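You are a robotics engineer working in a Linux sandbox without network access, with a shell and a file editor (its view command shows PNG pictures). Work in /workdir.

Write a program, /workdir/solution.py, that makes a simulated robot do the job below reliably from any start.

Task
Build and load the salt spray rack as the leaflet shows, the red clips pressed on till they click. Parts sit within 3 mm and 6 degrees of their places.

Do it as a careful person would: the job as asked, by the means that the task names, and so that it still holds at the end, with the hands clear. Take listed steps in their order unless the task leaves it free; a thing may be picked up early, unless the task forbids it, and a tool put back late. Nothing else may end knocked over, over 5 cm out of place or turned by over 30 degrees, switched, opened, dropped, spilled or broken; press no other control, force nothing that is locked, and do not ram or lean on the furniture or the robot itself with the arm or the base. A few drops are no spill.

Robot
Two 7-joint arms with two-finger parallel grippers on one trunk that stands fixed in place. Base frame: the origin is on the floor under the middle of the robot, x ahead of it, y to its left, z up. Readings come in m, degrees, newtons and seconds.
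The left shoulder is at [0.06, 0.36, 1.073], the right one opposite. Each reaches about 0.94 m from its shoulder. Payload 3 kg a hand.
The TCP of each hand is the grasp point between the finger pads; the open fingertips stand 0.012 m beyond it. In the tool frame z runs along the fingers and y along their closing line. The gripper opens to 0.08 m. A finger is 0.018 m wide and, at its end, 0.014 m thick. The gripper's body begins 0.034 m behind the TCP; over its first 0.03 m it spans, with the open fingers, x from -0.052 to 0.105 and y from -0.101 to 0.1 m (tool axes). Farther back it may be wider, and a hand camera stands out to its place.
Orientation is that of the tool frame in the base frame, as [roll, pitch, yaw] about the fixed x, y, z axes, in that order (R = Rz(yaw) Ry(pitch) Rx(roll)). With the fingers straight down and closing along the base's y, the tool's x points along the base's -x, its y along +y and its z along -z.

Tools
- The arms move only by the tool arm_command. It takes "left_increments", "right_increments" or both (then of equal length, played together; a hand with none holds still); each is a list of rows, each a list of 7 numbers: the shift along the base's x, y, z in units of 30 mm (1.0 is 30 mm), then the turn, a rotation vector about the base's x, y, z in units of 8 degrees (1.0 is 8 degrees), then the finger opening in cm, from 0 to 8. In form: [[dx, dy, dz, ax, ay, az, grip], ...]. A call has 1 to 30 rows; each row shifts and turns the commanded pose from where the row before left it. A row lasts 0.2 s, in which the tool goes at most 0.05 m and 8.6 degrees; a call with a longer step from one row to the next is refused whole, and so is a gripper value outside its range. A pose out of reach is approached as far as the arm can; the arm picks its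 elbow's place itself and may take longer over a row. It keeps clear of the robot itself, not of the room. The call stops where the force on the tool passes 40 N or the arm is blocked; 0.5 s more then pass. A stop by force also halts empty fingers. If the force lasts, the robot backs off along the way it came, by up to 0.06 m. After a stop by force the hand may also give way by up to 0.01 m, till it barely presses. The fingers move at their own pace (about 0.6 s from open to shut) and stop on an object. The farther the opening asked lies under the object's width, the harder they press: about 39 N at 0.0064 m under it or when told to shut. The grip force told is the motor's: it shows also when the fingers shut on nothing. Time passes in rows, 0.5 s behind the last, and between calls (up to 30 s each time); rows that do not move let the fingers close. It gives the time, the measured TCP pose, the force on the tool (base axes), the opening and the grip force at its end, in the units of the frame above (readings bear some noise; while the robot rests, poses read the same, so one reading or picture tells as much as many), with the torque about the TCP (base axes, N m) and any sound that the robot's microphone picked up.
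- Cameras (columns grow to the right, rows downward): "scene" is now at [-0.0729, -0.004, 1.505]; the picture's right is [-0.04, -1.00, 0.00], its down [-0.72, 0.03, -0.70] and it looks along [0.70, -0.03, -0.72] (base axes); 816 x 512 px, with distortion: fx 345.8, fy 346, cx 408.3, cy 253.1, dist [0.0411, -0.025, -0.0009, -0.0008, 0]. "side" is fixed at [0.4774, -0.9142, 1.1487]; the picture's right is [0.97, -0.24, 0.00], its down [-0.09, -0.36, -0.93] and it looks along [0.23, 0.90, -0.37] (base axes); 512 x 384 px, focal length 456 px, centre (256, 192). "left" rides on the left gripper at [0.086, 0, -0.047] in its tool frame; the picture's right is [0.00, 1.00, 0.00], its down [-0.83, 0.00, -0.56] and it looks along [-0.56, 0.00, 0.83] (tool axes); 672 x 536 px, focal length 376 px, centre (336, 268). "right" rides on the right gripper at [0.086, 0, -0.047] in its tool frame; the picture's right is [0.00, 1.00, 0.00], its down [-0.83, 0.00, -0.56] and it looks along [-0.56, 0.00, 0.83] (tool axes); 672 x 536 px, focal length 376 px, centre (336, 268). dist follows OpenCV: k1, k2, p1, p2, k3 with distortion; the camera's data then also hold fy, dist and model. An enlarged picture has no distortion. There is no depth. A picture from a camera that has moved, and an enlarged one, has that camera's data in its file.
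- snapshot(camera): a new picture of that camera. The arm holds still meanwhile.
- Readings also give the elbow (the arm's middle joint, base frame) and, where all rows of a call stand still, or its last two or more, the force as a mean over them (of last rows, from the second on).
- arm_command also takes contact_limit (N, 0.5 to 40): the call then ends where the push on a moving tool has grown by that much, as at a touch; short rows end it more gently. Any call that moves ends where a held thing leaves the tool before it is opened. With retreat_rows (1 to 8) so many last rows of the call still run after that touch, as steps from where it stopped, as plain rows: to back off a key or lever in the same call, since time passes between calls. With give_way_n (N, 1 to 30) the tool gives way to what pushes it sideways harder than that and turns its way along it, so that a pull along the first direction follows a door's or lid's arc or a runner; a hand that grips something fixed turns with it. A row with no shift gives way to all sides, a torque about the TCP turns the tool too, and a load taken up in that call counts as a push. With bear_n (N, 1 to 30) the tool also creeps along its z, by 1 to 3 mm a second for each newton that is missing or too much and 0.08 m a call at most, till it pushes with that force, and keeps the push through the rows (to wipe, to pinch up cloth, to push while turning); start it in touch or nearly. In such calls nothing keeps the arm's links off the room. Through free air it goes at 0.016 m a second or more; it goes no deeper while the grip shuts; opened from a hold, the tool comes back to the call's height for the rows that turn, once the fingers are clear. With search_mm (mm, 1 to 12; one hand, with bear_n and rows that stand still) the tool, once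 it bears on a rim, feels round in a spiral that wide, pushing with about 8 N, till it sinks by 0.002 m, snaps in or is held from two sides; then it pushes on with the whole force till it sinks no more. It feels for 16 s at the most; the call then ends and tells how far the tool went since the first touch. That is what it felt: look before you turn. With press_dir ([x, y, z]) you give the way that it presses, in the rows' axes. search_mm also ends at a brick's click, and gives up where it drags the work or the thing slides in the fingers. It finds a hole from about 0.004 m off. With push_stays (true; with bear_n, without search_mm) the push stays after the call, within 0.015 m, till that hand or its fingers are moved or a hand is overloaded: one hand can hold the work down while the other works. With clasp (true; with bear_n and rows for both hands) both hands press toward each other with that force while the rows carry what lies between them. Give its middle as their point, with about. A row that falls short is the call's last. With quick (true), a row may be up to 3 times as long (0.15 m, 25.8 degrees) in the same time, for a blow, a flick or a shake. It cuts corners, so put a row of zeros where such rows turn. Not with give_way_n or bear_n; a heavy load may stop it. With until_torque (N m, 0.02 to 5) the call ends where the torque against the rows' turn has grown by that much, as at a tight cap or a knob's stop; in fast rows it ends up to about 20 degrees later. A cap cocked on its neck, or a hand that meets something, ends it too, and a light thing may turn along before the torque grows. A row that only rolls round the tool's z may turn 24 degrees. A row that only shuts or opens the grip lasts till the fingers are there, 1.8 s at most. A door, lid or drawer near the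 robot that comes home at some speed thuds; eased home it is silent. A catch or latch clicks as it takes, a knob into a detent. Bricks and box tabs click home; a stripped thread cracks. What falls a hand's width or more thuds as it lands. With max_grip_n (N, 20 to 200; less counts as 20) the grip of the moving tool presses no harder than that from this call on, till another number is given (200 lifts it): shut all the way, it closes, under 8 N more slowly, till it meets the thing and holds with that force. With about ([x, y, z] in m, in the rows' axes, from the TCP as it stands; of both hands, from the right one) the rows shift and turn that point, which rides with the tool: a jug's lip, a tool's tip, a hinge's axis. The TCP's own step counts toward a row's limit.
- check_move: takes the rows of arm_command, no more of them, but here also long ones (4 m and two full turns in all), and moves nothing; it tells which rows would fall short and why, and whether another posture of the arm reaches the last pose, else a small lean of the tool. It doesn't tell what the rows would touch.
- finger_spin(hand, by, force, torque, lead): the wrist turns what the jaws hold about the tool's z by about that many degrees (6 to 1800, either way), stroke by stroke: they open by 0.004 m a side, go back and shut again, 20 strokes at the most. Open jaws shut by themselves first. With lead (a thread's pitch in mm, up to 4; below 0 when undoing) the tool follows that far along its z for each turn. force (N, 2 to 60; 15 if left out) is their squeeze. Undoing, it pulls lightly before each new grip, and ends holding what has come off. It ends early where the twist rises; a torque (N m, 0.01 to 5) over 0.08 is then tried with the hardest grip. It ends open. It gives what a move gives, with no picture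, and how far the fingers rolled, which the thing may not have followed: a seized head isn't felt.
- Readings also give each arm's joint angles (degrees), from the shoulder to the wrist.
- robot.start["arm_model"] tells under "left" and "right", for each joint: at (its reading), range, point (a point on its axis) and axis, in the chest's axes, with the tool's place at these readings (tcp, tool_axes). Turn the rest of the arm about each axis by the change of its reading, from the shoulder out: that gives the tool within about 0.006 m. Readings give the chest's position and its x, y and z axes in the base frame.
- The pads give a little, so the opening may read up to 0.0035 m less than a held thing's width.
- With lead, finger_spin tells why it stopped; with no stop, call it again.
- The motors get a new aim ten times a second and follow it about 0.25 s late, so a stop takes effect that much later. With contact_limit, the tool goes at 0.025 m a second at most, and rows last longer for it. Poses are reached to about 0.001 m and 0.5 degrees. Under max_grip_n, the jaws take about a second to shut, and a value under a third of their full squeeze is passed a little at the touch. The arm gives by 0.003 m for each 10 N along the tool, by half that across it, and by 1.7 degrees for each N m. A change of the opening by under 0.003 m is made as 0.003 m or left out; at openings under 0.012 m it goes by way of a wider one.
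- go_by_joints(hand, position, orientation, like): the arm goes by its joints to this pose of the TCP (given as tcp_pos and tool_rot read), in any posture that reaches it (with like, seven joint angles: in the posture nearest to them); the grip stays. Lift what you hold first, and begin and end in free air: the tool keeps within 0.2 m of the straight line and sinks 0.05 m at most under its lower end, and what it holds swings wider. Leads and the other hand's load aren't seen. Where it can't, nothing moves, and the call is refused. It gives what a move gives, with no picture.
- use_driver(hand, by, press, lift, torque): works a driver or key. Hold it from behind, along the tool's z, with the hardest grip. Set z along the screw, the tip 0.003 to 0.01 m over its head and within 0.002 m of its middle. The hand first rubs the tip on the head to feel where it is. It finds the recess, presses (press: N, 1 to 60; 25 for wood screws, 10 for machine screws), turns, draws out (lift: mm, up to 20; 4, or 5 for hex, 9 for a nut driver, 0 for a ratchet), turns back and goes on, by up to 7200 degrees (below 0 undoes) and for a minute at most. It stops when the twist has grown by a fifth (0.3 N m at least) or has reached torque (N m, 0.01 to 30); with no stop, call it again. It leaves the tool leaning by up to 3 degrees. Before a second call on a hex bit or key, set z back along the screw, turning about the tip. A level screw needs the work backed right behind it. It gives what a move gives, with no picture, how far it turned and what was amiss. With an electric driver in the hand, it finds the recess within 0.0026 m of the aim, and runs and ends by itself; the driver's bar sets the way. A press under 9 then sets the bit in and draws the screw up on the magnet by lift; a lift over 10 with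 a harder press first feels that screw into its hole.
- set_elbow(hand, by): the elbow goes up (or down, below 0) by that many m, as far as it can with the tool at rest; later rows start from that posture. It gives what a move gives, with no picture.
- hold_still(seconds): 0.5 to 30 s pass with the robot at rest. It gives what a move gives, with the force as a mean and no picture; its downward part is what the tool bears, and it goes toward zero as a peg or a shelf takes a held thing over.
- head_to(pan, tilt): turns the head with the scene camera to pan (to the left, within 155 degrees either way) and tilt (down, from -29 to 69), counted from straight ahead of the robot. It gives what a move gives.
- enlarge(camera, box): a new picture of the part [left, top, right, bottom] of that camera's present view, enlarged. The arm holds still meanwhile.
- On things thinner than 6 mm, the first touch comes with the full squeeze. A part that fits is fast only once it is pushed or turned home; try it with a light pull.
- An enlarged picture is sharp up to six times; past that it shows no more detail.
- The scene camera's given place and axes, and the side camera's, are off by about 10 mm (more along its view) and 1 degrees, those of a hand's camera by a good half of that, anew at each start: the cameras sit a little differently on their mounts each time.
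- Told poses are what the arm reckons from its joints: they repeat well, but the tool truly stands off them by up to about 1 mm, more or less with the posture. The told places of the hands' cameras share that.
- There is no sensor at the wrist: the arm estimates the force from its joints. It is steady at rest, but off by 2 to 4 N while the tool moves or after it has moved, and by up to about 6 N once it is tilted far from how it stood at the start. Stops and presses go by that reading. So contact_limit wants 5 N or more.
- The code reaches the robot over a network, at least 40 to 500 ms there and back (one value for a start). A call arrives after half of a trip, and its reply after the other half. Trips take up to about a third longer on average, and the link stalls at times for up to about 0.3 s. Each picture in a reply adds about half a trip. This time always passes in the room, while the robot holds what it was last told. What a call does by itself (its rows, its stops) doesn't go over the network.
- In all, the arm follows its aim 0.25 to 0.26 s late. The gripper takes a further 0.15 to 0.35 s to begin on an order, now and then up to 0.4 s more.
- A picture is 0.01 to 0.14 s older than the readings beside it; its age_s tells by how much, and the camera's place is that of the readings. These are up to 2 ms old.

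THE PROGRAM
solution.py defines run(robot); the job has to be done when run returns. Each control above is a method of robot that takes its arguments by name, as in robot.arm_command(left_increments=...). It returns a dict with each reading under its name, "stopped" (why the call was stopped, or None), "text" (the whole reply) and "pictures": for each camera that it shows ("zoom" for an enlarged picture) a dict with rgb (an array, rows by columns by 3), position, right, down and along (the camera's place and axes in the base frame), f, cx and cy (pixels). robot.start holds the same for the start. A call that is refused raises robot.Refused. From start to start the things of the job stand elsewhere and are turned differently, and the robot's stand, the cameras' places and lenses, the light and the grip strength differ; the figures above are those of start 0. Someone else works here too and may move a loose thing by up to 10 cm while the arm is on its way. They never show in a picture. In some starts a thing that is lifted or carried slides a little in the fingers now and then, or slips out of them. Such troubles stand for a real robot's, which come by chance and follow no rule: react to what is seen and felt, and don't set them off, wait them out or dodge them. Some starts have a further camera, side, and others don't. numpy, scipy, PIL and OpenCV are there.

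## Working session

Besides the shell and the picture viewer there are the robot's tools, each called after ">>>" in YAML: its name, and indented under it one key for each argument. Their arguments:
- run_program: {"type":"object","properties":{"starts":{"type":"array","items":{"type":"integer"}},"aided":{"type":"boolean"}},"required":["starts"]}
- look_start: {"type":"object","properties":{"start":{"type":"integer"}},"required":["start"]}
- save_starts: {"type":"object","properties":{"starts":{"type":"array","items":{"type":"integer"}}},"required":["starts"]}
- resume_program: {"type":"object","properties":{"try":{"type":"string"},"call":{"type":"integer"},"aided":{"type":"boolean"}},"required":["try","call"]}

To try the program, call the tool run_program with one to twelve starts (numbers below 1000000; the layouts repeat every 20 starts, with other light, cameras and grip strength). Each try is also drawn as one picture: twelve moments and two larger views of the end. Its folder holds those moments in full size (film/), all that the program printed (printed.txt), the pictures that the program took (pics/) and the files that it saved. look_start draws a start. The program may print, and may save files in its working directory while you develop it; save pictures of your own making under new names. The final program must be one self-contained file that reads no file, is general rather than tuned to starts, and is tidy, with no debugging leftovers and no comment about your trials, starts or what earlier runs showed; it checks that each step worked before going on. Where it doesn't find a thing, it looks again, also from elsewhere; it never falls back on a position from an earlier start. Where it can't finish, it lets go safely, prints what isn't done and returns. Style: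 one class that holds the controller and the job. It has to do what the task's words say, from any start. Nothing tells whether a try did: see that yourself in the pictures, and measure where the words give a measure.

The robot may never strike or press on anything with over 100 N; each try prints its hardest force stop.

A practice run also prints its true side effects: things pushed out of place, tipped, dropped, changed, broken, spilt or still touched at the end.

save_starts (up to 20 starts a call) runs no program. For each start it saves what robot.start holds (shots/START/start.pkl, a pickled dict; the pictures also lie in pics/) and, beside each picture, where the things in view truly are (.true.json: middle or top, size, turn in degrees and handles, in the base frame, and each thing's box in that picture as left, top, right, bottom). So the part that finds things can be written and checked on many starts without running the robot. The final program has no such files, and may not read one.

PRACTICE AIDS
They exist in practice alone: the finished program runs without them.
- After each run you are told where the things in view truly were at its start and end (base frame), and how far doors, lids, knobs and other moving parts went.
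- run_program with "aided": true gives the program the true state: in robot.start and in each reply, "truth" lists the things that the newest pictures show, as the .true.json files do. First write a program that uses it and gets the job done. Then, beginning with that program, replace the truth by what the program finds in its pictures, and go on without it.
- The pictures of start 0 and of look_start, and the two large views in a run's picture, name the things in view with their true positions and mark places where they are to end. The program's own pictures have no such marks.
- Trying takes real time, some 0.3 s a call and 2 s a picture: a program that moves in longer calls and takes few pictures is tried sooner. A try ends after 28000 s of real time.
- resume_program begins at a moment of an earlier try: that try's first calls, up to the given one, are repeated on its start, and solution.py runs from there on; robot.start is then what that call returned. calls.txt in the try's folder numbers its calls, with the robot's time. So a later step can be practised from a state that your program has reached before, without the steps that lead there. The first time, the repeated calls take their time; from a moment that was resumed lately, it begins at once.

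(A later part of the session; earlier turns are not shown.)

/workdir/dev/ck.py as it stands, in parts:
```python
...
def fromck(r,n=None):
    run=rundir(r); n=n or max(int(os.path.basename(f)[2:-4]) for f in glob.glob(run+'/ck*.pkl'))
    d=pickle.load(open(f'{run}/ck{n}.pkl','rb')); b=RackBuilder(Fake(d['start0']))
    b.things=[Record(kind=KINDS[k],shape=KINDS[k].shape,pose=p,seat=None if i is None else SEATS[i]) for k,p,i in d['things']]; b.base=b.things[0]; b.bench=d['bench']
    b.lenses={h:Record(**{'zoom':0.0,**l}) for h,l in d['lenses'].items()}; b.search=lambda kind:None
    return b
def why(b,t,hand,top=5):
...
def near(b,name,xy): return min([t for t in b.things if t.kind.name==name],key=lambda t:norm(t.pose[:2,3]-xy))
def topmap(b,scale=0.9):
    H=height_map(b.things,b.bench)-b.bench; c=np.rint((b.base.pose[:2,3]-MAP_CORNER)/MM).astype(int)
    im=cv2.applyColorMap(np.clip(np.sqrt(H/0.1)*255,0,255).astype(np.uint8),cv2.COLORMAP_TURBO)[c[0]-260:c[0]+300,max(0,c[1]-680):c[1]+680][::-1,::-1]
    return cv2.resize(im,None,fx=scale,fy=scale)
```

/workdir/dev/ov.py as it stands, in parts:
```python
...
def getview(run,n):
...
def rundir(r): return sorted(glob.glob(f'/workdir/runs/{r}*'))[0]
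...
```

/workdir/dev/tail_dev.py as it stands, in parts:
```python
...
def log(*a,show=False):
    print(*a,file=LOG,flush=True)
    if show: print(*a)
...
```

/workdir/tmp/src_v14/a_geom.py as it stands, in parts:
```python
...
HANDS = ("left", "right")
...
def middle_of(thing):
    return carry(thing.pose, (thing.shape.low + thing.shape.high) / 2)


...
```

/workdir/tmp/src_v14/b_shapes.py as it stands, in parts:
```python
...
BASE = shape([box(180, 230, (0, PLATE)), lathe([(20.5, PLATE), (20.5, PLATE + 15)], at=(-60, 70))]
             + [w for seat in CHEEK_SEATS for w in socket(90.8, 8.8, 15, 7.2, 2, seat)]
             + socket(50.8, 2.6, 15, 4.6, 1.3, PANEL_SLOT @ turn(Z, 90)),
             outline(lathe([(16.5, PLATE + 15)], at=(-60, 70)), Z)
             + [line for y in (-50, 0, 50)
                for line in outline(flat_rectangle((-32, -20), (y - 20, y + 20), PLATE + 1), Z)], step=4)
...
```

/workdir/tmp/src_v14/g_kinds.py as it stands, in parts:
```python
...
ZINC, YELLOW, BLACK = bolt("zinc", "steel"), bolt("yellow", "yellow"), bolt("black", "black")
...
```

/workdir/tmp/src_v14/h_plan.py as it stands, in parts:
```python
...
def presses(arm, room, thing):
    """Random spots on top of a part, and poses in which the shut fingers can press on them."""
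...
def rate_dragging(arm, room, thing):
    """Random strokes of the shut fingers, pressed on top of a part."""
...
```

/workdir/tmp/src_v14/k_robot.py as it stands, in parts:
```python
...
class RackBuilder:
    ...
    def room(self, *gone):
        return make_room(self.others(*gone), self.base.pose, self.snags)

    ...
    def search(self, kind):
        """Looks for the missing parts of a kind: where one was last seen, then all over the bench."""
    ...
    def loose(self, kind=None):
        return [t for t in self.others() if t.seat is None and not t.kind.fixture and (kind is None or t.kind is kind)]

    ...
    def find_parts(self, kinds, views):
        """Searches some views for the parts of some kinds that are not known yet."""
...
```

```bash
cd /workdir/dev; cat > t61.py <<'E'
from ck import *
import time
r='041_start163'; b=fromck(r,331); run=rundir(r)
views=[getview(run,n)[0] for n in (336,338,340)]
b.find_parts([BLACK],views)
t=b.loose(BLACK); print([np.round(middle_of(x),3) for x in t], np.round(b.base.pose,3), BASE.low, BASE.high)
t=near(b,'black bolt',np.array([.883,0]))
pickle.dump(t.pose,open('/workdir/tmp/bolt163.pkl','wb'))
for h in HANDS:
    why(b,t,h)
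    s,T=presses(b.arms[h],b.room(t),t); print(h,'presses',len(s))
    o=rate_dragging(b.arms[h],b.room(t),t); print(np.sort(o.cost)[:5])
cv2.imwrite('/workdir/tmp/b.png',topmap(b))
print([ (x.kind.name,np.round(middle_of(x),3)) for x in b.loose()])
E
OMP_NUM_THREADS=1 python t61.py; python ov.py 041_start163 336 338 340; cat ../src/d_arm.py ../src/e_relief.py; sed -n 1,100p ../src/b_shapes.py
```

```text
[array([ 0.883, -0.   ,  0.747])] [[ 1.     0.004 -0.002  0.739]
 [-0.004  1.     0.004 -0.002]
 [ 0.002 -0.004  1.     0.739]
 [ 0.     0.     0.     1.   ]] [-0.09  -0.115  0.   ] [0.09       0.115      0.03464905]
 left black bolt at [ 0.898 -0.022  0.745] up [-0.    1.    0.07]: lean ok 175 reach ok 6  own ok 6
  need 112.4 op 42 give 0 grip at [ 0. -0. 55.] lean 53 strain 3.3 spare -59
  need 113.9 op 42 give 0 grip at [-0.  0. 55.] lean 53 strain 2.0 spare -59
  need 115.5 op 42 give 0 grip at [ 0.  0. 55.] lean 56 strain 3.3 spare -67
  need 115.5 op 42 give 0 grip at [ 0.  0. 55.] lean 56 strain 3.3 spare -67
  need 116.3 op 42 give 0 grip at [ 0. -0. 55.] lean 45 strain 1.2 spare -40
  finite 0 0 []
left presses 0
[]
 right black bolt at [ 0.898 -0.022  0.745] up [-0.    1.    0.07]: lean ok 175 reach ok 0  own ok 0
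right presses 0
[]
[('funnel', array([ 0.692, -0.422,  0.772])), ('panel', array([ 0.736, -0.317,  0.782])), ('collector', array([ 0.732, -0.18 ,  0.778])), ('black bolt', array([ 0.883, -0.   ,  0.747]))]


# ---------------------------------------------------------------------------------------------
# The arms' joints
# ---------------------------------------------------------------------------------------------

def make_arm(model, chest):
    axes = unit(np.array(model["axis"]) @ chest[:3, :3].T)
    tool = chest @ pose(model["tcp"], Rotation.from_matrix(np.array(model["tool_axes"]).T).as_matrix())
    low, high = np.array(model["range"]).T * DEG
    return Record(axes=axes, points=carry(chest, model["point"]), tool=tool, low=low, high=high,
                  at=np.array(model["at"]) * DEG, twist_sign=-np.sign(axes[6] @ tool[:3, 2]))


def forward(arm, joints):
    """Tool poses, and the points and axes of the joints, for a stack of joint angles."""
    spin, shift = np.tile(np.eye(3), (len(joints), 1, 1)), np.zeros((len(joints), 3))
    points, axes = [], []
    for axis, point, angle in zip(arm.axes, arm.points, (joints - arm.at).T[:, :, None, None]):
        points.append(spin @ point + shift)
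        axes.append(spin @ axis)
        k = np.cross(np.eye(3), axis)
        spin = spin @ (np.eye(3) + np.sin(angle) * k + (1 - np.cos(angle)) * (k @ k))
        shift = points[-1] - spin @ point
    return pose(shift, spin) @ arm.tool, np.stack(points, 1), np.stack(axes, 1)


def solve_arm(arm, tools):
    """Joint angles with the elbow up for a stack of tool poses, and how strained each posture is
    (infinite where the pose is out of reach)."""
    easy = np.array([0, 25, 0, 100, 0, 55, 0]) * DEG
    care = np.array([0, 0, 0.5, 0, 0.15, 0, 0])
    middle = (arm.low[6] + arm.high[6]) / 2
    joints = np.tile(easy, (len(tools), 1))
    joints[:, 6] = arm.twist_sign * lean_and_twist(tools)[1]
    low = np.r_[arm.low[:3], 27 * DEG, arm.low[4:6], -99]
    high = np.r_[arm.high[:6], 99]
    for i in range(16):
        now, points, axes = forward(arm, joints)
        error = between(now, tools) * [1, 1, 1, 0.3, 0.3, 0.3]
        slope = np.concatenate([np.cross(axes, now[:, None, :3, 3] - points), 0.3 * axes], 2)
        drift = care * (easy - joints) * (i < 11)
        square = np.swapaxes(slope, 1, 2) @ slope + np.eye(6) * (0.002 if i < 5 else 0.0001)
        rest = error - np.einsum("nj,njk->nk", drift, slope)
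        step = drift + (slope @ np.linalg.solve(square, rest[..., None]))[..., 0]
        joints = np.clip(joints + step / np.maximum(1, np.abs(step).max(1) / 0.5)[:, None], low, high)
    joints[:, 6] = (joints[:, 6] - middle + np.pi) % (2 * np.pi) + middle - np.pi
    room = np.minimum(joints - arm.low, arm.high - joints) / DEG
    elbow, wrist = joints[:, 3] / DEG, joints[:, 5] / DEG
    strain = (np.maximum(0, 30 - room.min(1)) / 15) ** 2 + (np.maximum(0, 60 - elbow) / 15) ** 2 \
        + (np.maximum(0, wrist - 110) / 20) ** 2 + (joints[:, 2] / DEG / 40) ** 2 + (joints[:, 4] / DEG / 70) ** 2
    return joints, np.where((norm(error) < MM) & (room.min(1) > 6) & (elbow > 33) & (wrist < 150), strain, np.inf)


def lean_and_twist(tools):
    """A tool's orientation as a turn about the vertical, followed by a lean from straight down."""
    fingers = tools[..., :3, 2]
    lean = unit(np.cross(-Z, fingers)) * np.arccos(np.clip(-fingers[..., 2:], -1, 1))
    level = Rotation.from_rotvec(-lean).as_matrix() @ tools[..., :3, :3]
    return lean, np.arctan2(-level[..., 1, 0], -level[..., 0, 0])


def tool_pose(at, lean, twist):
    return pose(at, Rotation.from_rotvec(lean).as_matrix()) @ turn(Z, twist / DEG) @ DOWN


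# ---------------------------------------------------------------------------------------------
# Room to move: the bench as a map of heights, in cells of 1 mm
# ---------------------------------------------------------------------------------------------

MAP_CORNER, MAP_SIZE = np.array([0.3, -0.8]), np.array([1000, 1600])


def height_map(things, bench):
    heights = np.full(MAP_SIZE, bench, np.float32)
    for thing in things:
        for piece in thing.shape.pieces:
            ends = (carry(thing.pose, piece.faces.reshape(-1, 3))[:, :2] - MAP_CORNER) / MM
            low, high = np.clip([ends.min(0), ends.max(0) + 2], 0, MAP_SIZE).astype(int)
            x, y = np.ix_(*(MAP_CORNER[k] + np.arange(low[k], high[k]) * MM for k in (0, 1)))
            normals = piece.normals @ thing.pose[:3, :3].T
            top, bottom = np.inf, -np.inf
            for (a, b, c), offset in zip(normals, piece.offsets - normals @ thing.pose[:3, 3]):
                z = -(a * x + b * y + offset) / (c if abs(c) > 1e-6 else 1e-6)
                top, bottom = (np.minimum(top, z), bottom) if c >= -1e-6 else (top, np.maximum(bottom, z))
            patch = heights[low[0]:high[0], low[1]:high[1]]
            np.maximum(patch, np.where(top >= bottom, top, bench), out=patch, casting="unsafe")
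    return heights


def widened(heights, mm):
    """The map with everything on it grown sideways."""
    corner = round(mm * 0.29)
    square, diamond = 2 * (mm - 2 * corner) + 1, cv2.getStructuringElement(cv2.MORPH_CROSS, (3, 3))
    heights = cv2.dilate(heights, np.ones((square, square), np.uint8))
    return cv2.dilate(heights, diamond, iterations=2 * corner) if corner else heights


def ground(heights, points):
    cells = np.clip(np.rint((points[..., :2] - MAP_CORNER) / MM).astype(int), 0, MAP_SIZE - 1)
    return heights[cells[..., 0], cells[..., 1]]


def headroom(heights, points):
    """How far each set of points could sink before it meets something."""
    return (points[..., 2] - ground(heights, points)).min(-1)


def sparse(points, spacing):
    """One of the points from each cube of a grid."""
    return points[np.unique(np.rint(points / spacing), axis=0, return_index=True)[1]]


FINGER_POINTS = np.r_[box(18, (0, 14.5), (12, -6)) * MM, sparse(FINGER.edges.at, 6 * MM)]
PALM_POINTS = np.r_[PALM.corners, sparse(np.r_[PALM.edges.at, PALM.skin], 22 * MM)]
JOINT_POINTS = lathe([(60, 0), (48, -36), (25, -55)], 10) * MM


def finger_points(openings):
    points = FINGER_POINTS + np.multiply.outer(openings, Y / 2)[..., None, :]
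    return np.concatenate([points, points * (1, -1, 1)], -2)


def wrist_points(arm, joints):
    """Points on the underside of the wrist and of the forearm next to it."""
    points = forward(arm, joints)[1]
    middles = np.stack([points[:, 5], 0.75 * points[:, 5] + 0.25 * points[:, 3]], 1)
    return (middles[:, :, None] + JOINT_POINTS).reshape(len(joints), 2 * len(JOINT_POINTS), 3)


# ---------------------------------------------------------------------------------------------
# The things of the job. Each part's origin is its lowest point on its axis when it is in place.
# ---------------------------------------------------------------------------------------------

def socket(length, width, depth, wall, lead, where):
    """The four walls of a slot that runs along x; their tops slope down to both sides."""
    section = [(0, -8), (0, depth), (lead, depth + lead), (wall - lead, depth + lead), (wall, depth), (wall, -8)]
    walls = []
    for s in (-1, 1):
        walls.append([(e * (length / 2 + wall), s * (width / 2 + d), z) for d, z in section for e in (-1, 1)])
        walls.append([(s * (length / 2 + d), e * (width / 2 + lead), z) for d, z in section for e in (-1, 1)])
    return [carry(where, np.array(w) * MM) / MM for w in walls]


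def flat_rectangle(x, y, z):
    return [(x[0], y[0], z), (x[1], y[0], z), (x[1], y[1], z), (x[0], y[1], z)]


def at_mm(x, y, z):
    return pose(np.array([x, y, z]) * MM)


PLATE = 14
CHEEK_SEATS = [at_mm(28, y, PLATE) for y in (85, -85)]
PANEL_SLOT = at_mm(-70, -55, PLATE) @ turn(Y, 20) @ at_mm(0, 0, 4)
PANEL_SEAT = PANEL_SLOT @ at_mm(-0.15, 0, 0) @ turn(Y, 1.5)
COLLECTOR_SEAT = at_mm(-60, 70, PLATE)
NOTCH, HOLE_PITCH = 26, 50

BASE = shape([box(180, 230, (0, PLATE)), lathe([(20.5, PLATE), (20.5, PLATE + 15)], at=(-60, 70))]
             + [w for seat in CHEEK_SEATS for w in socket(90.8, 8.8, 15, 7.2, 2, seat)]
             + socket(50.8, 2.6, 15, 4.6, 1.3, PANEL_SLOT @ turn(Z, 90)),
             outline(lathe([(16.5, PLATE + 15)], at=(-60, 70)), Z)
             + [line for y in (-50, 0, 50)
                for line in outline(flat_rectangle((-32, -20), (y - 20, y + 20), PLATE + 1), Z)], step=4)

FRAME_BOARD = shape([box(260, 220, (0, 8))]
                    + [box((-117, -13), (y - 11, y + 11), (8, 21)) for y in (20, 85)]
                    + [box((x - 5, x + 5), (-100, -30), (8, 22)) for x in (-100, -40)]
                    + [box((22, 126), (y - 5, y + 5), (8, 18)) for y in (-55, 55)], step=4)

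HOLDERS = [(x, y) for x in (-95, -35) for y in (-70, 0, 70)] + [(90, 0)]
SPECIMEN_BOARD = shape([box(260, 220, (0, 8)), box((28, 42), (-100, -36), (8, 24))]
                       + [lathe([(14, 8), (14, 32)], 20, at) for at in HOLDERS],
                       [line for at in HOLDERS for line in outline(lathe([(6.2, 32)], 12, at), Z)], step=4)


def upright_slab(section, thickness):
    return np.array([(x, y, z) for x, z in section for y in (-thickness / 2, thickness / 2)])


CHEEK = shape([box(90, 8, (0, 63)),
               upright_slab([(-17.5, 0), (17.5, 0), (17.5, 73), (15.5, 75), (-15.5, 75), (-17.5, 73)], 8)]
              + [upright_slab([(34.5 * s, 0), (45 * s, 0), (45 * s, 75), (36.5 * s, 75), (34.5 * s, 73)], 8)
                 for s in (-1, 1)])

BAR = shape([box(26, 160, (0, 12)), box(16, 200, (0, 12)), box(26, (90, 100), (0, 12)), box(26, (-100, -90), (0, 12))],
            [line for y in (-HOLE_PITCH, 0, HOLE_PITCH) for z, facing in ((12, Z), (0, -Z))
             for line in outline(lathe([(6.7, z)], 18, (0, y)), facing)])

CLIP = shape([box(85.6, 15.6, (9.2, 19.8)), box(22, (4.3, 7.8), (0, 10)), box(22, (-7.8, -4.3), (0, 10))], step=1.5)

BOLT = shape([lathe([(4.8, 0), (5.7, 1.3), (5.7, 46)], 24), lathe([(10.39, 45), (10.39, 51.6), (9.4, 52.5)], 6)],
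             step=1.5)

PANEL = shape([box(2, 50, (0, 70))])

COLLECTOR = shape([lathe([(16, 0), (16, 60)])], outline(lathe([(12.4, 60)]), Z))

FUNNEL = shape([lathe([(5, 0), (5, 26)], 24), lathe([(5, 25), (28, 53), (28, 63)])], outline(lathe([(26.5, 63)]), Z))

LEAFLET = shape([carry(turn(Y, 30), box((0, 4), 420, (3, 302))), box((0, 195), 420, (0, 3))], step=10)
TUB = shape([box(300, y, (0, 76)) for y in ((104, 108), (-108, -104))]
            + [box(x, 216, (0, 76)) for x in ((146, 150), (-150, -146))]
            + [lathe([(90, 70), (40, 140)], 16)], step=10)
RAG = shape([lathe([(85, 0), (75, 35), (40, 65)], 16)], step=10)

# The gripper in its tool frame. A finger is given for a shut gripper, on the side of +y.
FINGER = shape([box(18, (0, 14.5), (-6, 12)),
                np.r_[box(18, (8, 16), (-6, -6)), box(21, (11, 27), (-36, -21))]], step=4)
PALM = shape([box(43, 205, (-105, -34)), box((-52, -20), 36, (-84, -42)), box((72, 112), 32, (-86, -45)),
              np.r_[box((20, 20), 12, (-98, -84)), box((80, 80), 12, (-78, -64))],
              lathe([(46, -295), (46, -100)], 12), box(110, 175, (-148, -105))], step=10)
CAMERA = at_mm(85.8, 0, -47.5) @ turn(Y, -34.2) @ turn(Z, 90)
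DOWN = turn(Y, 180)

# Edges of the wide open fingers' pads, which a hand's camera sees in every picture.
PAD_LINES = [((8.7, 0, -5), (8.7, 0, -0.5)), ((8.7, 1, -6), (8.7, 8.4, -6)), ((8.7, 9.4, -5), (8.7, 9.4, 7)),
             ((7.7, 1.5, 10), (7.7, 12, 10)), ((-8.7, 1, -6), (-8.7, 7.5, -6)), ((8.7, 14.5, -5), (8.7, 14.5, 7)),
             ((-8.7, 0, -5), (-8.7, 0, -0.5)), ((7.7, 8.5, -6), (-7.7, 8.5, -6))]
OPEN_PADS = Record(pieces=[], edges=edge_points(
    [(*(np.add(ends, 40 * Y) * (1, side, 1) * MM), X, X) for ends in PAD_LINES for side in (-1, 1)], [], 1))


def finger_poses(opening):
    return [turn(Z, a) @ pose(Y * opening / 2) for a in (0, 180)]
```

View /workdir/tmp/a.png

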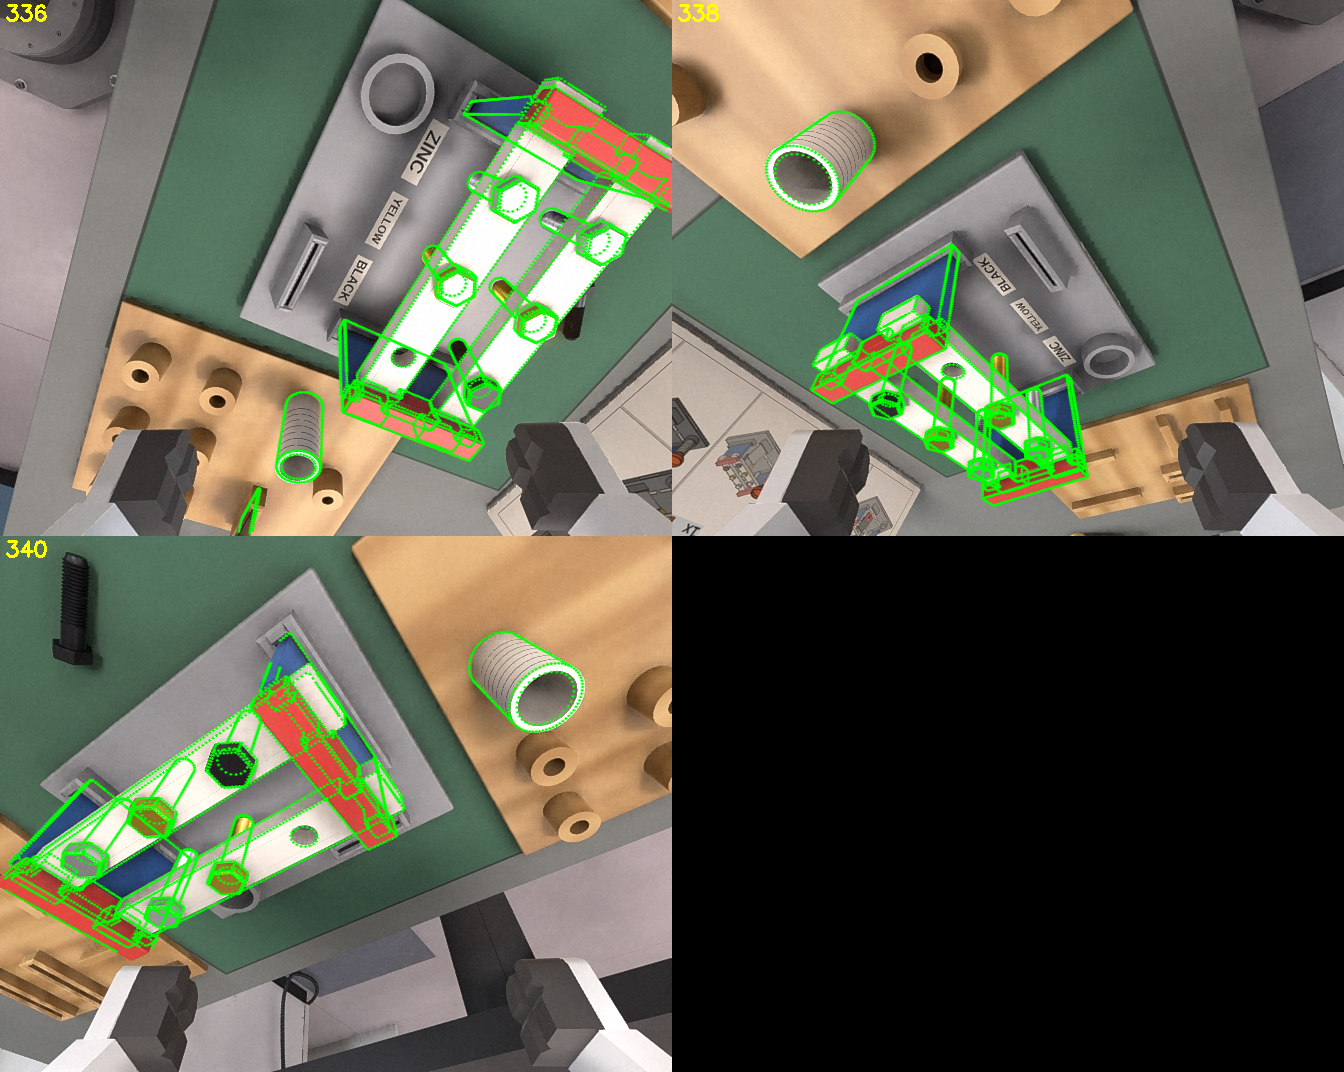

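```bash
cd /workdir/dev; grep -n -E "^(TAKE|PUT|SETBACK|DRAG)" ../runs/041_start163/log.txt | tail -12 | cut -c1-200; cat > t62.py <<'E'
import glob,re,numpy as np
rows=[]
for f in sorted(glob.glob('/workdir/runs/0[234]*/log.txt')):
    L=open(f).read().split('\n'); kind=None
    for i,l in enumerate(L):
        m=re.match(r'TAKE (left|right) (.*?) cost',l)
        if m: kind=m.group(2); took=i
        if 'held thing left the tool' in l:
            p=np.array(eval(re.search(r'pos (\[.*?\])',l).group(1))); row=re.search(r'n=(\d+).*row (\d+)',l)
            nxt=None
            for l2 in L[i+1:]:
                m=re.match(r'TAKE (left|right) (.*?) cost.* at \[(.*)\]',l2) 
                if m and m.group(2)==kind: nxt=np.array(m.group(3).split(),float); break
                m=re.match(r'DRAG \w (.*?) cost \d+ \[(.*?)\]',l2)
                if m and m.group(1)==kind: nxt=np.array(m.group(2).split(),float); break
            print(f.split('/')[3][:14],kind,np.round(p,2),'row',row.group(2),'of',row.group(1),'->',None if nxt is None else (np.round(nxt[:2]-p[:2],2),np.round(nxt[2],2)))
E
python t62.py
```

```text
385:PUT  seat cost 2.3 lean 19 give 0 lift 3.8 open 26 at [ 0.792 -0.053  0.844]
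401:TAKE right zinc bolt cost 3.1 lean 10 give 0 lift 0.0 open 26 at [ 0.623 -0.309  0.803]
410:PUT  seat cost 4.0 lean 10 give 0 lift 14.9 open 26 at [0.74  0.048 0.853]
427:TAKE right yellow bolt cost 2.2 lean 0 give 0 lift 0.0 open 26 at [ 0.627 -0.213  0.802]
437:PUT  seat cost 2.2 lean 1 give 0 lift 4.8 open 26 at [ 0.742 -0.003  0.842]
453:TAKE right funnel cost 10.7 lean 0 give 0 lift 0.0 open 64 at [ 0.824 -0.229  0.807]
463:PUT  park cost 10.7 lean 0 give 0 lift 0.0 open 64 at [ 0.693 -0.422  0.801]
473:TAKE right black bolt cost 32.6 lean 14 give 0 lift 0.0 open 20 at [ 0.863 -0.28   0.756]
483:PUT  park cost 26.6 lean 15 give 0 lift 0.0 open 20 at [ 0.604 -0.001  0.756]
492:TAKE left black bolt cost 16.5 lean 37 give 0 lift 1.8 open 20 at [0.602 0.002 0.759]
504:PUT  seat cost 8.3 lean 49 give 0 lift 29.1 open 29 at [ 0.732 -0.045  0.844]
506:SETBACK #330 the hand was stopped on its way
020_start74 bar [0.89 0.4  0.81] row 10 of 10 -> (array([-0.  , -0.03]), np.float64(0.76))
021_start65 zinc bolt [ 0.69 -0.34  0.82] row 5 of 10 -> (array([ 0., -0.]), np.float64(0.8))
021_start65 zinc bolt [ 0.69 -0.34  0.84] row 7 of 10 -> (array([0.17, 0.  ]), np.float64(0.8))
021_start65 zinc bolt [ 0.84 -0.24  0.83] row 7 of 10 -> (array([-0., -0.]), np.float64(0.79))
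021_start66 cheek [0.84 0.23 0.84] row 6 of 28 -> (array([-0.11,  0.12]), np.float64(0.8))
022_start85 bar [0.74 0.26 0.82] row 10 of 10 -> (array([ 0.  , -0.03]), np.float64(0.77))
022_start85 bar [0.74 0.23 0.82] row 9 of 10 -> (array([0.  , 0.07]), np.float64(0.77))
022_start85 collector [ 0.69 -0.42  0.84] row 9 of 10 -> (array([ 0.  , -0.06]), np.float64(0.76))
022_start86 clip [0.71 0.43 0.84] row 3 of 24 -> (array([ 0.06, -0.02]), np.float64(0.75))
022_start94 zinc bolt [ 0.68 -0.31  0.83] row 6 of 10 -> (array([ 0., -0.]), np.float64(0.8))
025_start97 clip [0.71 0.31 0.83] row 4 of 30 -> (array([-0.02,  0.02]), np.float64(0.77))
028_start101 yellow bolt [ 0.73 -0.21  0.9 ] row 8 of 30 -> (array([-0.02, -0.08]), np.float64(0.8))
028_start111 yellow bolt [ 0.71 -0.38  0.79] row 6 of 10 -> (array([-0.  ,  0.01]), np.float64(0.76))
029_start122 black bolt [ 0.63 -0.3   0.85] row 8 of 10 -> (array([ 0., -0.]), np.float64(0.8))
029_start123 yellow bolt [ 0.66 -0.15  0.84] row 8 of 10 -> (array([-0.,  0.]), np.float64(0.8))
029_start131 bar [0.82 0.27 0.87] row 10 of 17 -> (array([0.05, 0.05]), np.float64(0.78))
031_start120 black bolt [ 0.67 -0.28  0.85] row 9 of 10 -> (array([-0.,  0.]), np.float64(0.8))
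031_start120 black bolt [ 0.86 -0.39  0.82] row 6 of 10 -> (array([ 0., -0.]), np.float64(0.79))
031_start120 zinc bolt [0.77 0.28 0.83] row 5 of 21 -> (array([-0.14, -0.3 ]), np.float64(0.76))
031_start124 clip [0.76 0.16 0.85] row 12 of 25 -> (array([-0.  ,  0.04]), np.float64(0.77))
031_start125 clip [0.71 0.42 0.79] row 6 of 10 -> (array([-0.05, -0.  ]), np.float64(0.75))
031_start125 clip [0.77 0.23 0.87] row 12 of 25 -> (array([0.05, 0.06]), np.float64(0.77))
031_start125 yellow bolt [ 0.67 -0.19  0.85] row 8 of 10 -> (array([-0.08,  0.07]), np.float64(0.8))
031_start125 zinc bolt [ 0.86 -0.34  0.83] row 7 of 10 -> (array([0., 0.]), np.float64(0.79))
031_start130 bar [0.75 0.3  0.85] row 3 of 16 -> (array([-0.01,  0.05]), np.float64(0.77))
031_start130 bar [0.76 0.25 0.86] row 6 of 16 -> (array([0.13, 0.11]), np.float64(0.76))
031_start135 black bolt [ 0.7  -0.2   0.88] row 4 of 16 -> (array([-0.01, -0.03]), np.float64(0.8))
032_start130 clip [ 0.65 -0.42  0.88] row 6 of 6 -> (array([ 0.1 , -0.03]), np.float64(0.76))
036_start142 clip [0.67 0.37 0.88] row 19 of 19 -> (array([-0.06, -0.2 ]), np.float64(0.76))
036_start142 clip [ 0.64 -0.1   0.84] row 3 of 6 -> (array([ 0., -0.]), np.float64(0.78))
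036_start143 yellow bolt [ 0.63 -0.21  0.84] row 7 of 10 -> (array([0.04, 0.06]), np.float64(0.8))
036_start143 black bolt [ 0.6  -0.08  0.79] row 7 of 10 -> (array([-0., -0.]), np.float64(0.76))
036_start151 cheek [0.81 0.14 0.88] row 20 of 30 -> (array([ 0.08, -0.06]), np.float64(0.78))
036_start151 clip [0.8  0.31 0.87] row 16 of 26 -> (array([-0.02,  0.14]), np.float64(0.77))
037_start141 clip [0.67 0.34 0.87] row 18 of 29 -> (array([-0.02,  0.08]), np.float64(0.76))
037_start141 zinc bolt [ 0.7  -0.52  0.84] row 8 of 10 -> (array([ 0., -0.]), np.float64(0.8))
037_start148 bar [0.73 0.33 0.82] row 10 of 10 -> (array([0.01, 0.05]), np.float64(0.77))
037_start148 bar [0.74 0.38 0.79] row 6 of 10 -> (array([ 0.  , -0.07]), np.float64(0.77))
037_start148 black bolt [ 0.79 -0.13  0.91] row 12 of 17 -> (array([-0.11, -0.11]), np.float64(0.8))
037_start148 yellow bolt [ 0.65 -0.46  0.78] row 4 of 6 -> (array([-0.  ,  0.01]), np.float64(0.76))
037_start153 bar [0.74 0.23 0.82] row 10 of 10 -> (array([-0.  , -0.05]), np.float64(0.77))
037_start156 bar [0.81 0.3  0.8 ] row 6 of 10 -> (array([ 0.01, -0.03]), np.float64(0.78))
039_start148 collector [0.68 0.07 0.83] row 4 of 6 -> (array([-0.,  0.]), np.float64(0.81))
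040_start165 zinc bolt [ 0.77 -0.19  0.87] row 11 of 28 -> (array([ 0.09, -0.15]), np.float64(0.8))
040_start176 collector [ 0.75 -0.16  0.83] row 10 of 10 -> (array([ 0.02, -0.  ]), np.float64(0.78))
040_start176 bar [0.72 0.03 0.89] row 12 of 30 -> (array([-0.1 , -0.07]), np.float64(0.76))
040_start176 collector [ 0.79 -0.44  0.86] row 5 of 30 -> (array([ 0.09, -0.07]), np.float64(0.76))
041_start160 cheek [0.69 0.18 0.87] row 5 of 17 -> (array([-0.03,  0.04]), np.float64(0.81))
041_start160 black bolt [ 0.86 -0.39  0.83] row 6 of 10 -> (array([0., 0.]), np.float64(0.8))
041_start163 bar [0.86 0.3  0.79] row 6 of 10 -> (array([-0.01, -0.02]), np.float64(0.76))
041_start163 black bolt [ 0.7  -0.05  0.89] row 7 of 26 -> None
041_start174 panel [ 0.78 -0.28  0.85] row 8 of 10 -> (array([ 0., -0.]), np.float64(0.81))
041_start174 funnel [ 0.9  -0.23  0.79] row 4 of 10 -> (array([0.  , 0.01]), np.float64(0.77))
```

```bash
cd /workdir/dev; show(){ awk -v a="$2" -v b="$3" '{ if (match($0,/^  #[0-9]+/)) n=substr($0,4,RLENGTH-3)+0; if (n>=a && n<=b) print }' ../runs/$1/log.txt | sed -e 's/ j \[[^]]*\]//' -e 's/the commanded pose.*//' -e 's/the force on the tool changed by as much as was asked/contact/' | cut -c1-230; }; echo 162; show 041_start162 40 66; echo 163;  show 041_start163 55 92
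```

```text
162
  #40 116s arm_c r n=29  pos [0.6659, 0.2394, 0.8595] F [0.8, -0.7, 1.8] op 0.0162 gf 0.0 |   
  #41 117s arm_c r n=3  pos [0.6673, 0.2385, 0.8536] F [-0.1, 0.1, 2.6] op 0.0162 gf 0.0 |   
  #42 look r off [0.3 0.9 0. ] [ 0.   0.  -0.1]
   confirm cheek share 0.90 moved [0.4 0.1 0.1] [-0.3 -0.3 -0.1]
  #43 120s arm_c r n=13 {'contact_limit': 7} pos [0.6676, 0.2387, 0.803] F [0.6, 1.0, 3.5] op 0.0162 gf 0.0 |   
  #44 122s arm_c r n=1 {'max_grip_n': 200} pos [0.6675, 0.2387, 0.8032] F [1.0, 1.0, 3.5] op 0.008 gf 37.8 |   
  #45 124s arm_c r n=10  pos [0.667, 0.2394, 0.853] F [0.4, 0.9, -0.5] op 0.008 gf 37.7 |   
  #46 look r off [ 0.4  0.9 -0.1] [ 0.1 -0.   0. ]
   held cheek share 0.90 moved [-0.4 -0.  -0.2] [-0.2  0.4  0. ]
PUT  seat cost 0.9 lean 31 give 0 lift 0.0 open 16 at [ 0.787 -0.134  0.809]
  #47 129s arm_c r n=17  pos [0.7871, -0.1359, 0.866] F [0.8, 0.6, 0.2] op 0.008 gf 38.1 |   
  #48 131s arm_c r n=5  pos [0.7863, -0.1353, 0.8376] F [0.9, -0.2, 1.0] op 0.008 gf 38.0 |   
  #49 look r off [ 0.4  1.1 -0.2] [ 0.1 -0.   0. ]
   held cheek share 0.89 moved [-0.  0. -0.] [ 0.1 -0.  -0. ]
   base base share 0.90 moved [-0.3  0.4 -0.2] [ 0. -0.  0.]
  #50 133s arm_c r n=5  pos [0.7872, -0.1346, 0.8294] F [0.8, 0.7, 1.8] op 0.008 gf 37.8 |   
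  #51 135s arm_c r n=10 {'contact_limit': 10} pos [0.7868, -0.1345, 0.8226] F [-0.9, -0.4, 1.8] op 0.008 gf 38.1 | stopped in row 7 (right hand): contact; 
   inserted short 14.0 miss [ -0.2  -0.5 -14. ] [-0.1  0.3 -0. ]
  #52 136s arm_c r n=7 {'contact_limit': 10} pos [0.7868, -0.1345, 0.8224] F [-1.3, 0.0, 1.7] op 0.008 gf 38.1 | stopped in row 4 (right hand): contact; 
   inserted short 13.8 miss [  0.    0.  -13.8] [-0.1  0.2 -0. ]
  #53 138s arm_c r n=7  pos [0.7869, -0.1347, 0.8485] F [0.7, 0.8, -1.1] op 0.008 gf 37.7 |   
SETBACK #53 the cheek did not go in
  #54 140s arm_c r n=5  pos [0.787, -0.1347, 0.8788] F [-0.7, 0.2, -1.3] op 0.008 gf 37.9 |   
PUT  seat cost 9.9 lean 31 give 0 lift 0.0 open 16 at [ 0.787 -0.134  0.808]
  #55 142s arm_c r n=5  pos [0.7867, -0.1346, 0.8649] F [0.5, 0.5, 0.8] op 0.008 gf 38.1 |   
  #56 143s arm_c r n=5  pos [0.7868, -0.1348, 0.8374] F [1.8, 0.1, 0.4] op 0.008 gf 38.2 |   
  #57 look r off [0.2 1.2 0.4] [ 0.   0.  -0.1]
   held cheek share 0.89 moved [0.1 0.  0.3] [ 0.  -0.5 -0. ]
   base base share 0.90 moved [0.  0.2 0.3] [ 0. -0.  0.]
  #58 145s arm_c r n=6  pos [0.7871, -0.1348, 0.8296] F [1.1, 1.4, 2.0] op 0.008 gf 37.6 |   
  #59 148s arm_c r n=10 {'contact_limit': 10} pos [0.7871, -0.1353, 0.8096] F [-0.5, 1.5, 5.1] op 0.008 gf 37.9 |   
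   inserted short 1.2 miss [-0.2  0.3 -1.2] [-0.1 -0.   0.1]
  #60 150s arm_c r n=1  pos [0.7869, -0.1353, 0.8075] F [0.2, -0.3, 1.5] op 0.016 gf 0.1 |   
  #61 151s arm_c r n=6  pos [0.7868, -0.1352, 0.8597] F [0.4, 0.2, 0.3] op 0.016 gf 0.2 |   
  #62 look r off [0.1 0.9 0.3] [ 0.  -0.  -0.1]
   base base share 0.88 moved [ 0.2 -0.2 -0.1] [ 0. -0.  0.]
   sits cheek share 0.88 moved [ 0.2 -0.   0.7] [ 0.3 -0.1 -0. ]
CHECKPOINT 62
TAKE left cheek cost 0.7 lean 20 give 0 lift 0.0 open 16 at [0.698 0.306 0.809]
  #63 159s arm_c r n=30  pos [0.4822, -0.3967, 1.0429] F [1.1, 0.4, 0.5] op 0.016 gf 0.0 |   
  #64 161s arm_c r n=7  pos [0.4192, -0.4504, 1.0729] F [1.0, 0.3, 0.4] op 0.016 gf 0.1 |   
  #65 163s go_by l n=0 {'hand': 'left', 'position': [0.6301, 0.36, 1.013], 'orientation': [180.0, 0.0, 120.00000000000001], 'like': [-0.014056605383115135, 7.224617251025302, -0.00014564956570799586, 118.32035126476818, 7.72220691
  #66 166s arm_c l n=14  pos [0.6974, 0.3062, 0.8663] F [-0.7, -0.8, -1.1] op 0.016 gf 0.0 |   
163
  #55 154s arm_c l n=12 {'contact_limit': 7} pos [0.6626, 0.3228, 0.8077] F [-0.8, -0.4, 1.3] op 0.0165 gf 0.1 |   
  #56 155s arm_c l n=1 {'max_grip_n': 200} pos [0.6626, 0.3228, 0.8077] F [-0.9, -0.3, 1.2] op 0.0081 gf 34.2 |   
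  #57 158s arm_c l n=10  pos [0.6627, 0.3233, 0.8574] F [-0.8, -1.2, -0.8] op 0.0081 gf 34.2 |   
  #58 look l off [ 0.5 -0.   0.2] [-0.1 -0.   0.1]
   held cheek share 0.90 moved [ 1.5 -0.1 -0.1] [-0.4 -4.  -0.1]
PUT  seat cost 0.9 lean 16 give 0 lift 0.0 open 16 at [ 0.767 -0.086  0.814]
  #59 162s arm_c l n=18  pos [0.7658, -0.0865, 0.8705] F [-1.2, 0.2, 0.0] op 0.0081 gf 34.0 |   
  #60 164s arm_c l n=5  pos [0.7666, -0.0865, 0.8425] F [-3.3, -2.7, 0.2] op 0.0081 gf 33.9 |   
  #61 look l off [ 0.8 -0.2  0.6] [-0.1 -0.1 -0. ]
   held cheek share 0.90 moved [ 0.1 -0.   0. ] [-0.  -0.2  0. ]
   base base share 0.81 moved [0.8 1.1 0.9] [-0.  -0.1 -0. ]
  #62 166s arm_c l n=5  pos [0.7666, -0.0858, 0.8347] F [-0.8, 0.1, 1.4] op 0.0081 gf 33.9 |   
  #63 168s arm_c l n=10 {'contact_limit': 10} pos [0.7673, -0.0847, 0.8267] F [-0.5, -1.9, 2.3] op 0.0081 gf 33.9 | stopped in row 8 (left hand): contact; 
   inserted short 12.4 miss [ -0.6  -0.4 -12.4] [ 0.1 -0.3  0. ]
  #64 170s arm_c l n=6 {'contact_limit': 10} pos [0.7671, -0.0851, 0.8259] F [0.2, -0.9, 1.3] op 0.0081 gf 34.0 | stopped in row 5 (left hand): contact; 
   inserted short 11.6 miss [  0.2   0.4 -11.6] [0.1 0.2 0. ]
  #65 172s arm_c l n=6 {'contact_limit': 10} pos [0.7672, -0.0852, 0.8256] F [0.2, 0.3, 1.2] op 0.0081 gf 34.0 | stopped in row 5 (left hand): contact; 
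   inserted short 11.3 miss [ -0.1   0.1 -11.3] [0.1 0.1 0. ]
  #66 174s arm_c l n=7  pos [0.7672, -0.0851, 0.8531] F [-0.2, -2.5, -1.3] op 0.0081 gf 34.4 |   
SETBACK #66 the cheek did not go in
  #67 175s arm_c l n=5  pos [0.7669, -0.0849, 0.8823] F [-0.5, 0.1, -0.5] op 0.0081 gf 33.6 |   
PUT  seat cost 9.9 lean 16 give 0 lift 0.0 open 16 at [ 0.768 -0.085  0.815]
  #68 177s arm_c l n=5  pos [0.767, -0.0852, 0.8702] F [-1.2, -1.1, 1.0] op 0.0081 gf 33.7 |   
  #69 179s arm_c l n=5  pos [0.7665, -0.0856, 0.8431] F [-0.3, -1.6, 0.0] op 0.0081 gf 34.1 |   
  #70 look l off [0.6 0.3 0.4] [-0.1 -0.   0.1]
   held cheek share 0.94 moved [-0.9 -0.  -0.1] [-0.   2.5  0. ]
   base base share 0.80 moved [-0.3  0.3  0.3] [ 0. -0.  0.]
  #71 181s arm_c l n=5  pos [0.7664, -0.0849, 0.836] F [-1.0, -1.2, -1.0] op 0.0081 gf 34.1 |   
  #72 183s arm_c l n=10 {'contact_limit': 10} pos [0.767, -0.0851, 0.8271] F [-1.0, -1.6, 1.9] op 0.0081 gf 34.1 | stopped in row 7 (left hand): contact; 
   inserted short 12.2 miss [ -0.6  -0.2 -12.2] [-0.1 -0.5 -0.2]
  #73 185s arm_c l n=6 {'contact_limit': 10} pos [0.7664, -0.0849, 0.8259] F [-1.7, -2.4, 0.7] op 0.0081 gf 33.7 | stopped in row 5 (left hand): contact; 
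   inserted short 11.0 miss [  0.6  -0.2 -11. ] [ 0.2 -0.1  0.2]
  #74 186s arm_c l n=6 {'contact_limit': 10} pos [0.7668, -0.0853, 0.8248] F [-0.3, -1.4, -1.0] op 0.0081 gf 33.7 | stopped in row 6 (left hand): contact; 
   inserted short 9.9 miss [-0.4  0.4 -9.9] [0.3 0.1 0.1]
  #75 188s arm_c l n=5 {'contact_limit': 10} pos [0.7679, -0.0853, 0.8237] F [-2.0, -2.0, 0.2] op 0.0081 gf 33.0 | stopped in row 5 (left hand): contact; 
   inserted short 8.8 miss [-1.1 -0.  -8.8] [ 0.3 -0.4  0.1]
  #76 190s arm_c l n=5 {'contact_limit': 10} pos [0.7686, -0.0854, 0.8226] F [0.3, -0.5, 3.4] op 0.0081 gf 33.6 | stopped in row 5 (left hand): contact; 
   inserted short 7.7 miss [-0.7  0.1 -7.7] [ 0.2 -0.4  0.2]
  #77 192s arm_c l n=7  pos [0.7691, -0.0851, 0.8499] F [-0.1, -2.0, -1.7] op 0.0081 gf 33.9 |   
SETBACK #77 the cheek did not go in
  #78 194s arm_c l n=5  pos [0.7686, -0.0853, 0.8795] F [0.0, -2.1, -2.1] op 0.0081 gf 33.6 |   
PUT  park cost 14.6 lean 18 give 0 lift 0.0 open 16 at [0.621 0.101 0.801]
  #79 199s arm_c l n=18  pos [0.6196, 0.1006, 0.8706] F [-1.4, -1.3, -0.8] op 0.0081 gf 34.4 |   
  #80 201s arm_c l n=6  pos [0.6206, 0.1014, 0.8206] F [-0.7, -1.6, 2.0] op 0.0081 gf 34.3 |   
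  #81 look l off [0.4 0.1 0.4] [-0.2  0.   0. ]
   held cheek share 0.94 moved [ 0.   1.9 -0.2] [ 5.1 -0.1  0.1]
SETBACK #81 the cheek slid in the fingers
  #82 203s arm_c l n=5  pos [0.6203, 0.1011, 0.8505] F [-1.2, -1.9, -0.4] op 0.0081 gf 33.8 |   
PUT  park cost 14.9 lean 23 give 0 lift 0.0 open 16 at [0.62  0.042 0.801]
  #83 206s arm_c l n=6  pos [0.6199, 0.0412, 0.8709] F [-0.8, -1.8, 0.0] op 0.0081 gf 33.8 |   
  #84 208s arm_c l n=6  pos [0.62, 0.0421, 0.8206] F [-1.8, -1.8, 1.0] op 0.0081 gf 33.9 |   
  #85 look l off [0.5 0.4 0.6] [-0.1 -0.   0. ]
   held cheek share 0.94 moved [0.  0.2 0.1] [ 0.6 -0.  -0.1]
  #86 211s arm_c l n=10 {'contact_limit': 6} pos [0.62, 0.0414, 0.8016] F [2.2, -2.1, -1.3] op 0.0081 gf 34.1 |   
  #87 212s arm_c l n=1  pos [0.6198, 0.0414, 0.8013] F [1.7, -0.7, -0.4] op 0.0159 gf 0.0 |   
  #88 214s arm_c l n=5  pos [0.6198, 0.0412, 0.8451] F [-0.2, -1.2, -0.5] op 0.0159 gf 0.1 |   
CHECKPOINT 88
TAKE right cheek cost 3.0 lean 10 give 0 lift 0.0 open 16 at [0.62  0.011 0.794]
  #89 219s arm_c l n=20  pos [0.4195, 0.45, 1.0722] F [-1.8, -0.8, 0.1] op 0.0159 gf 0.0 |   
  #90 221s go_by r n=0 {'hand': 'right', 'position': [0.6301, -0.36019999999999996, 1.0129], 'orientation': [180.0, 0.0, 120.00000000000001], 'like': [0.0075816141058297135, 7.235070302386383, 0.0004097347720853617, 118.3231602092
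  #91 226s arm_c r n=23  pos [0.6191, 0.0118, 0.8532] F [0.0, -1.6, 0.9] op 0.0156 gf 0.0 |   
  #92 228s arm_c r n=3  pos [0.621, 0.0116, 0.8432] F [0.1, -1.4, 1.9] op 0.0156 gf 0.1 |   
```

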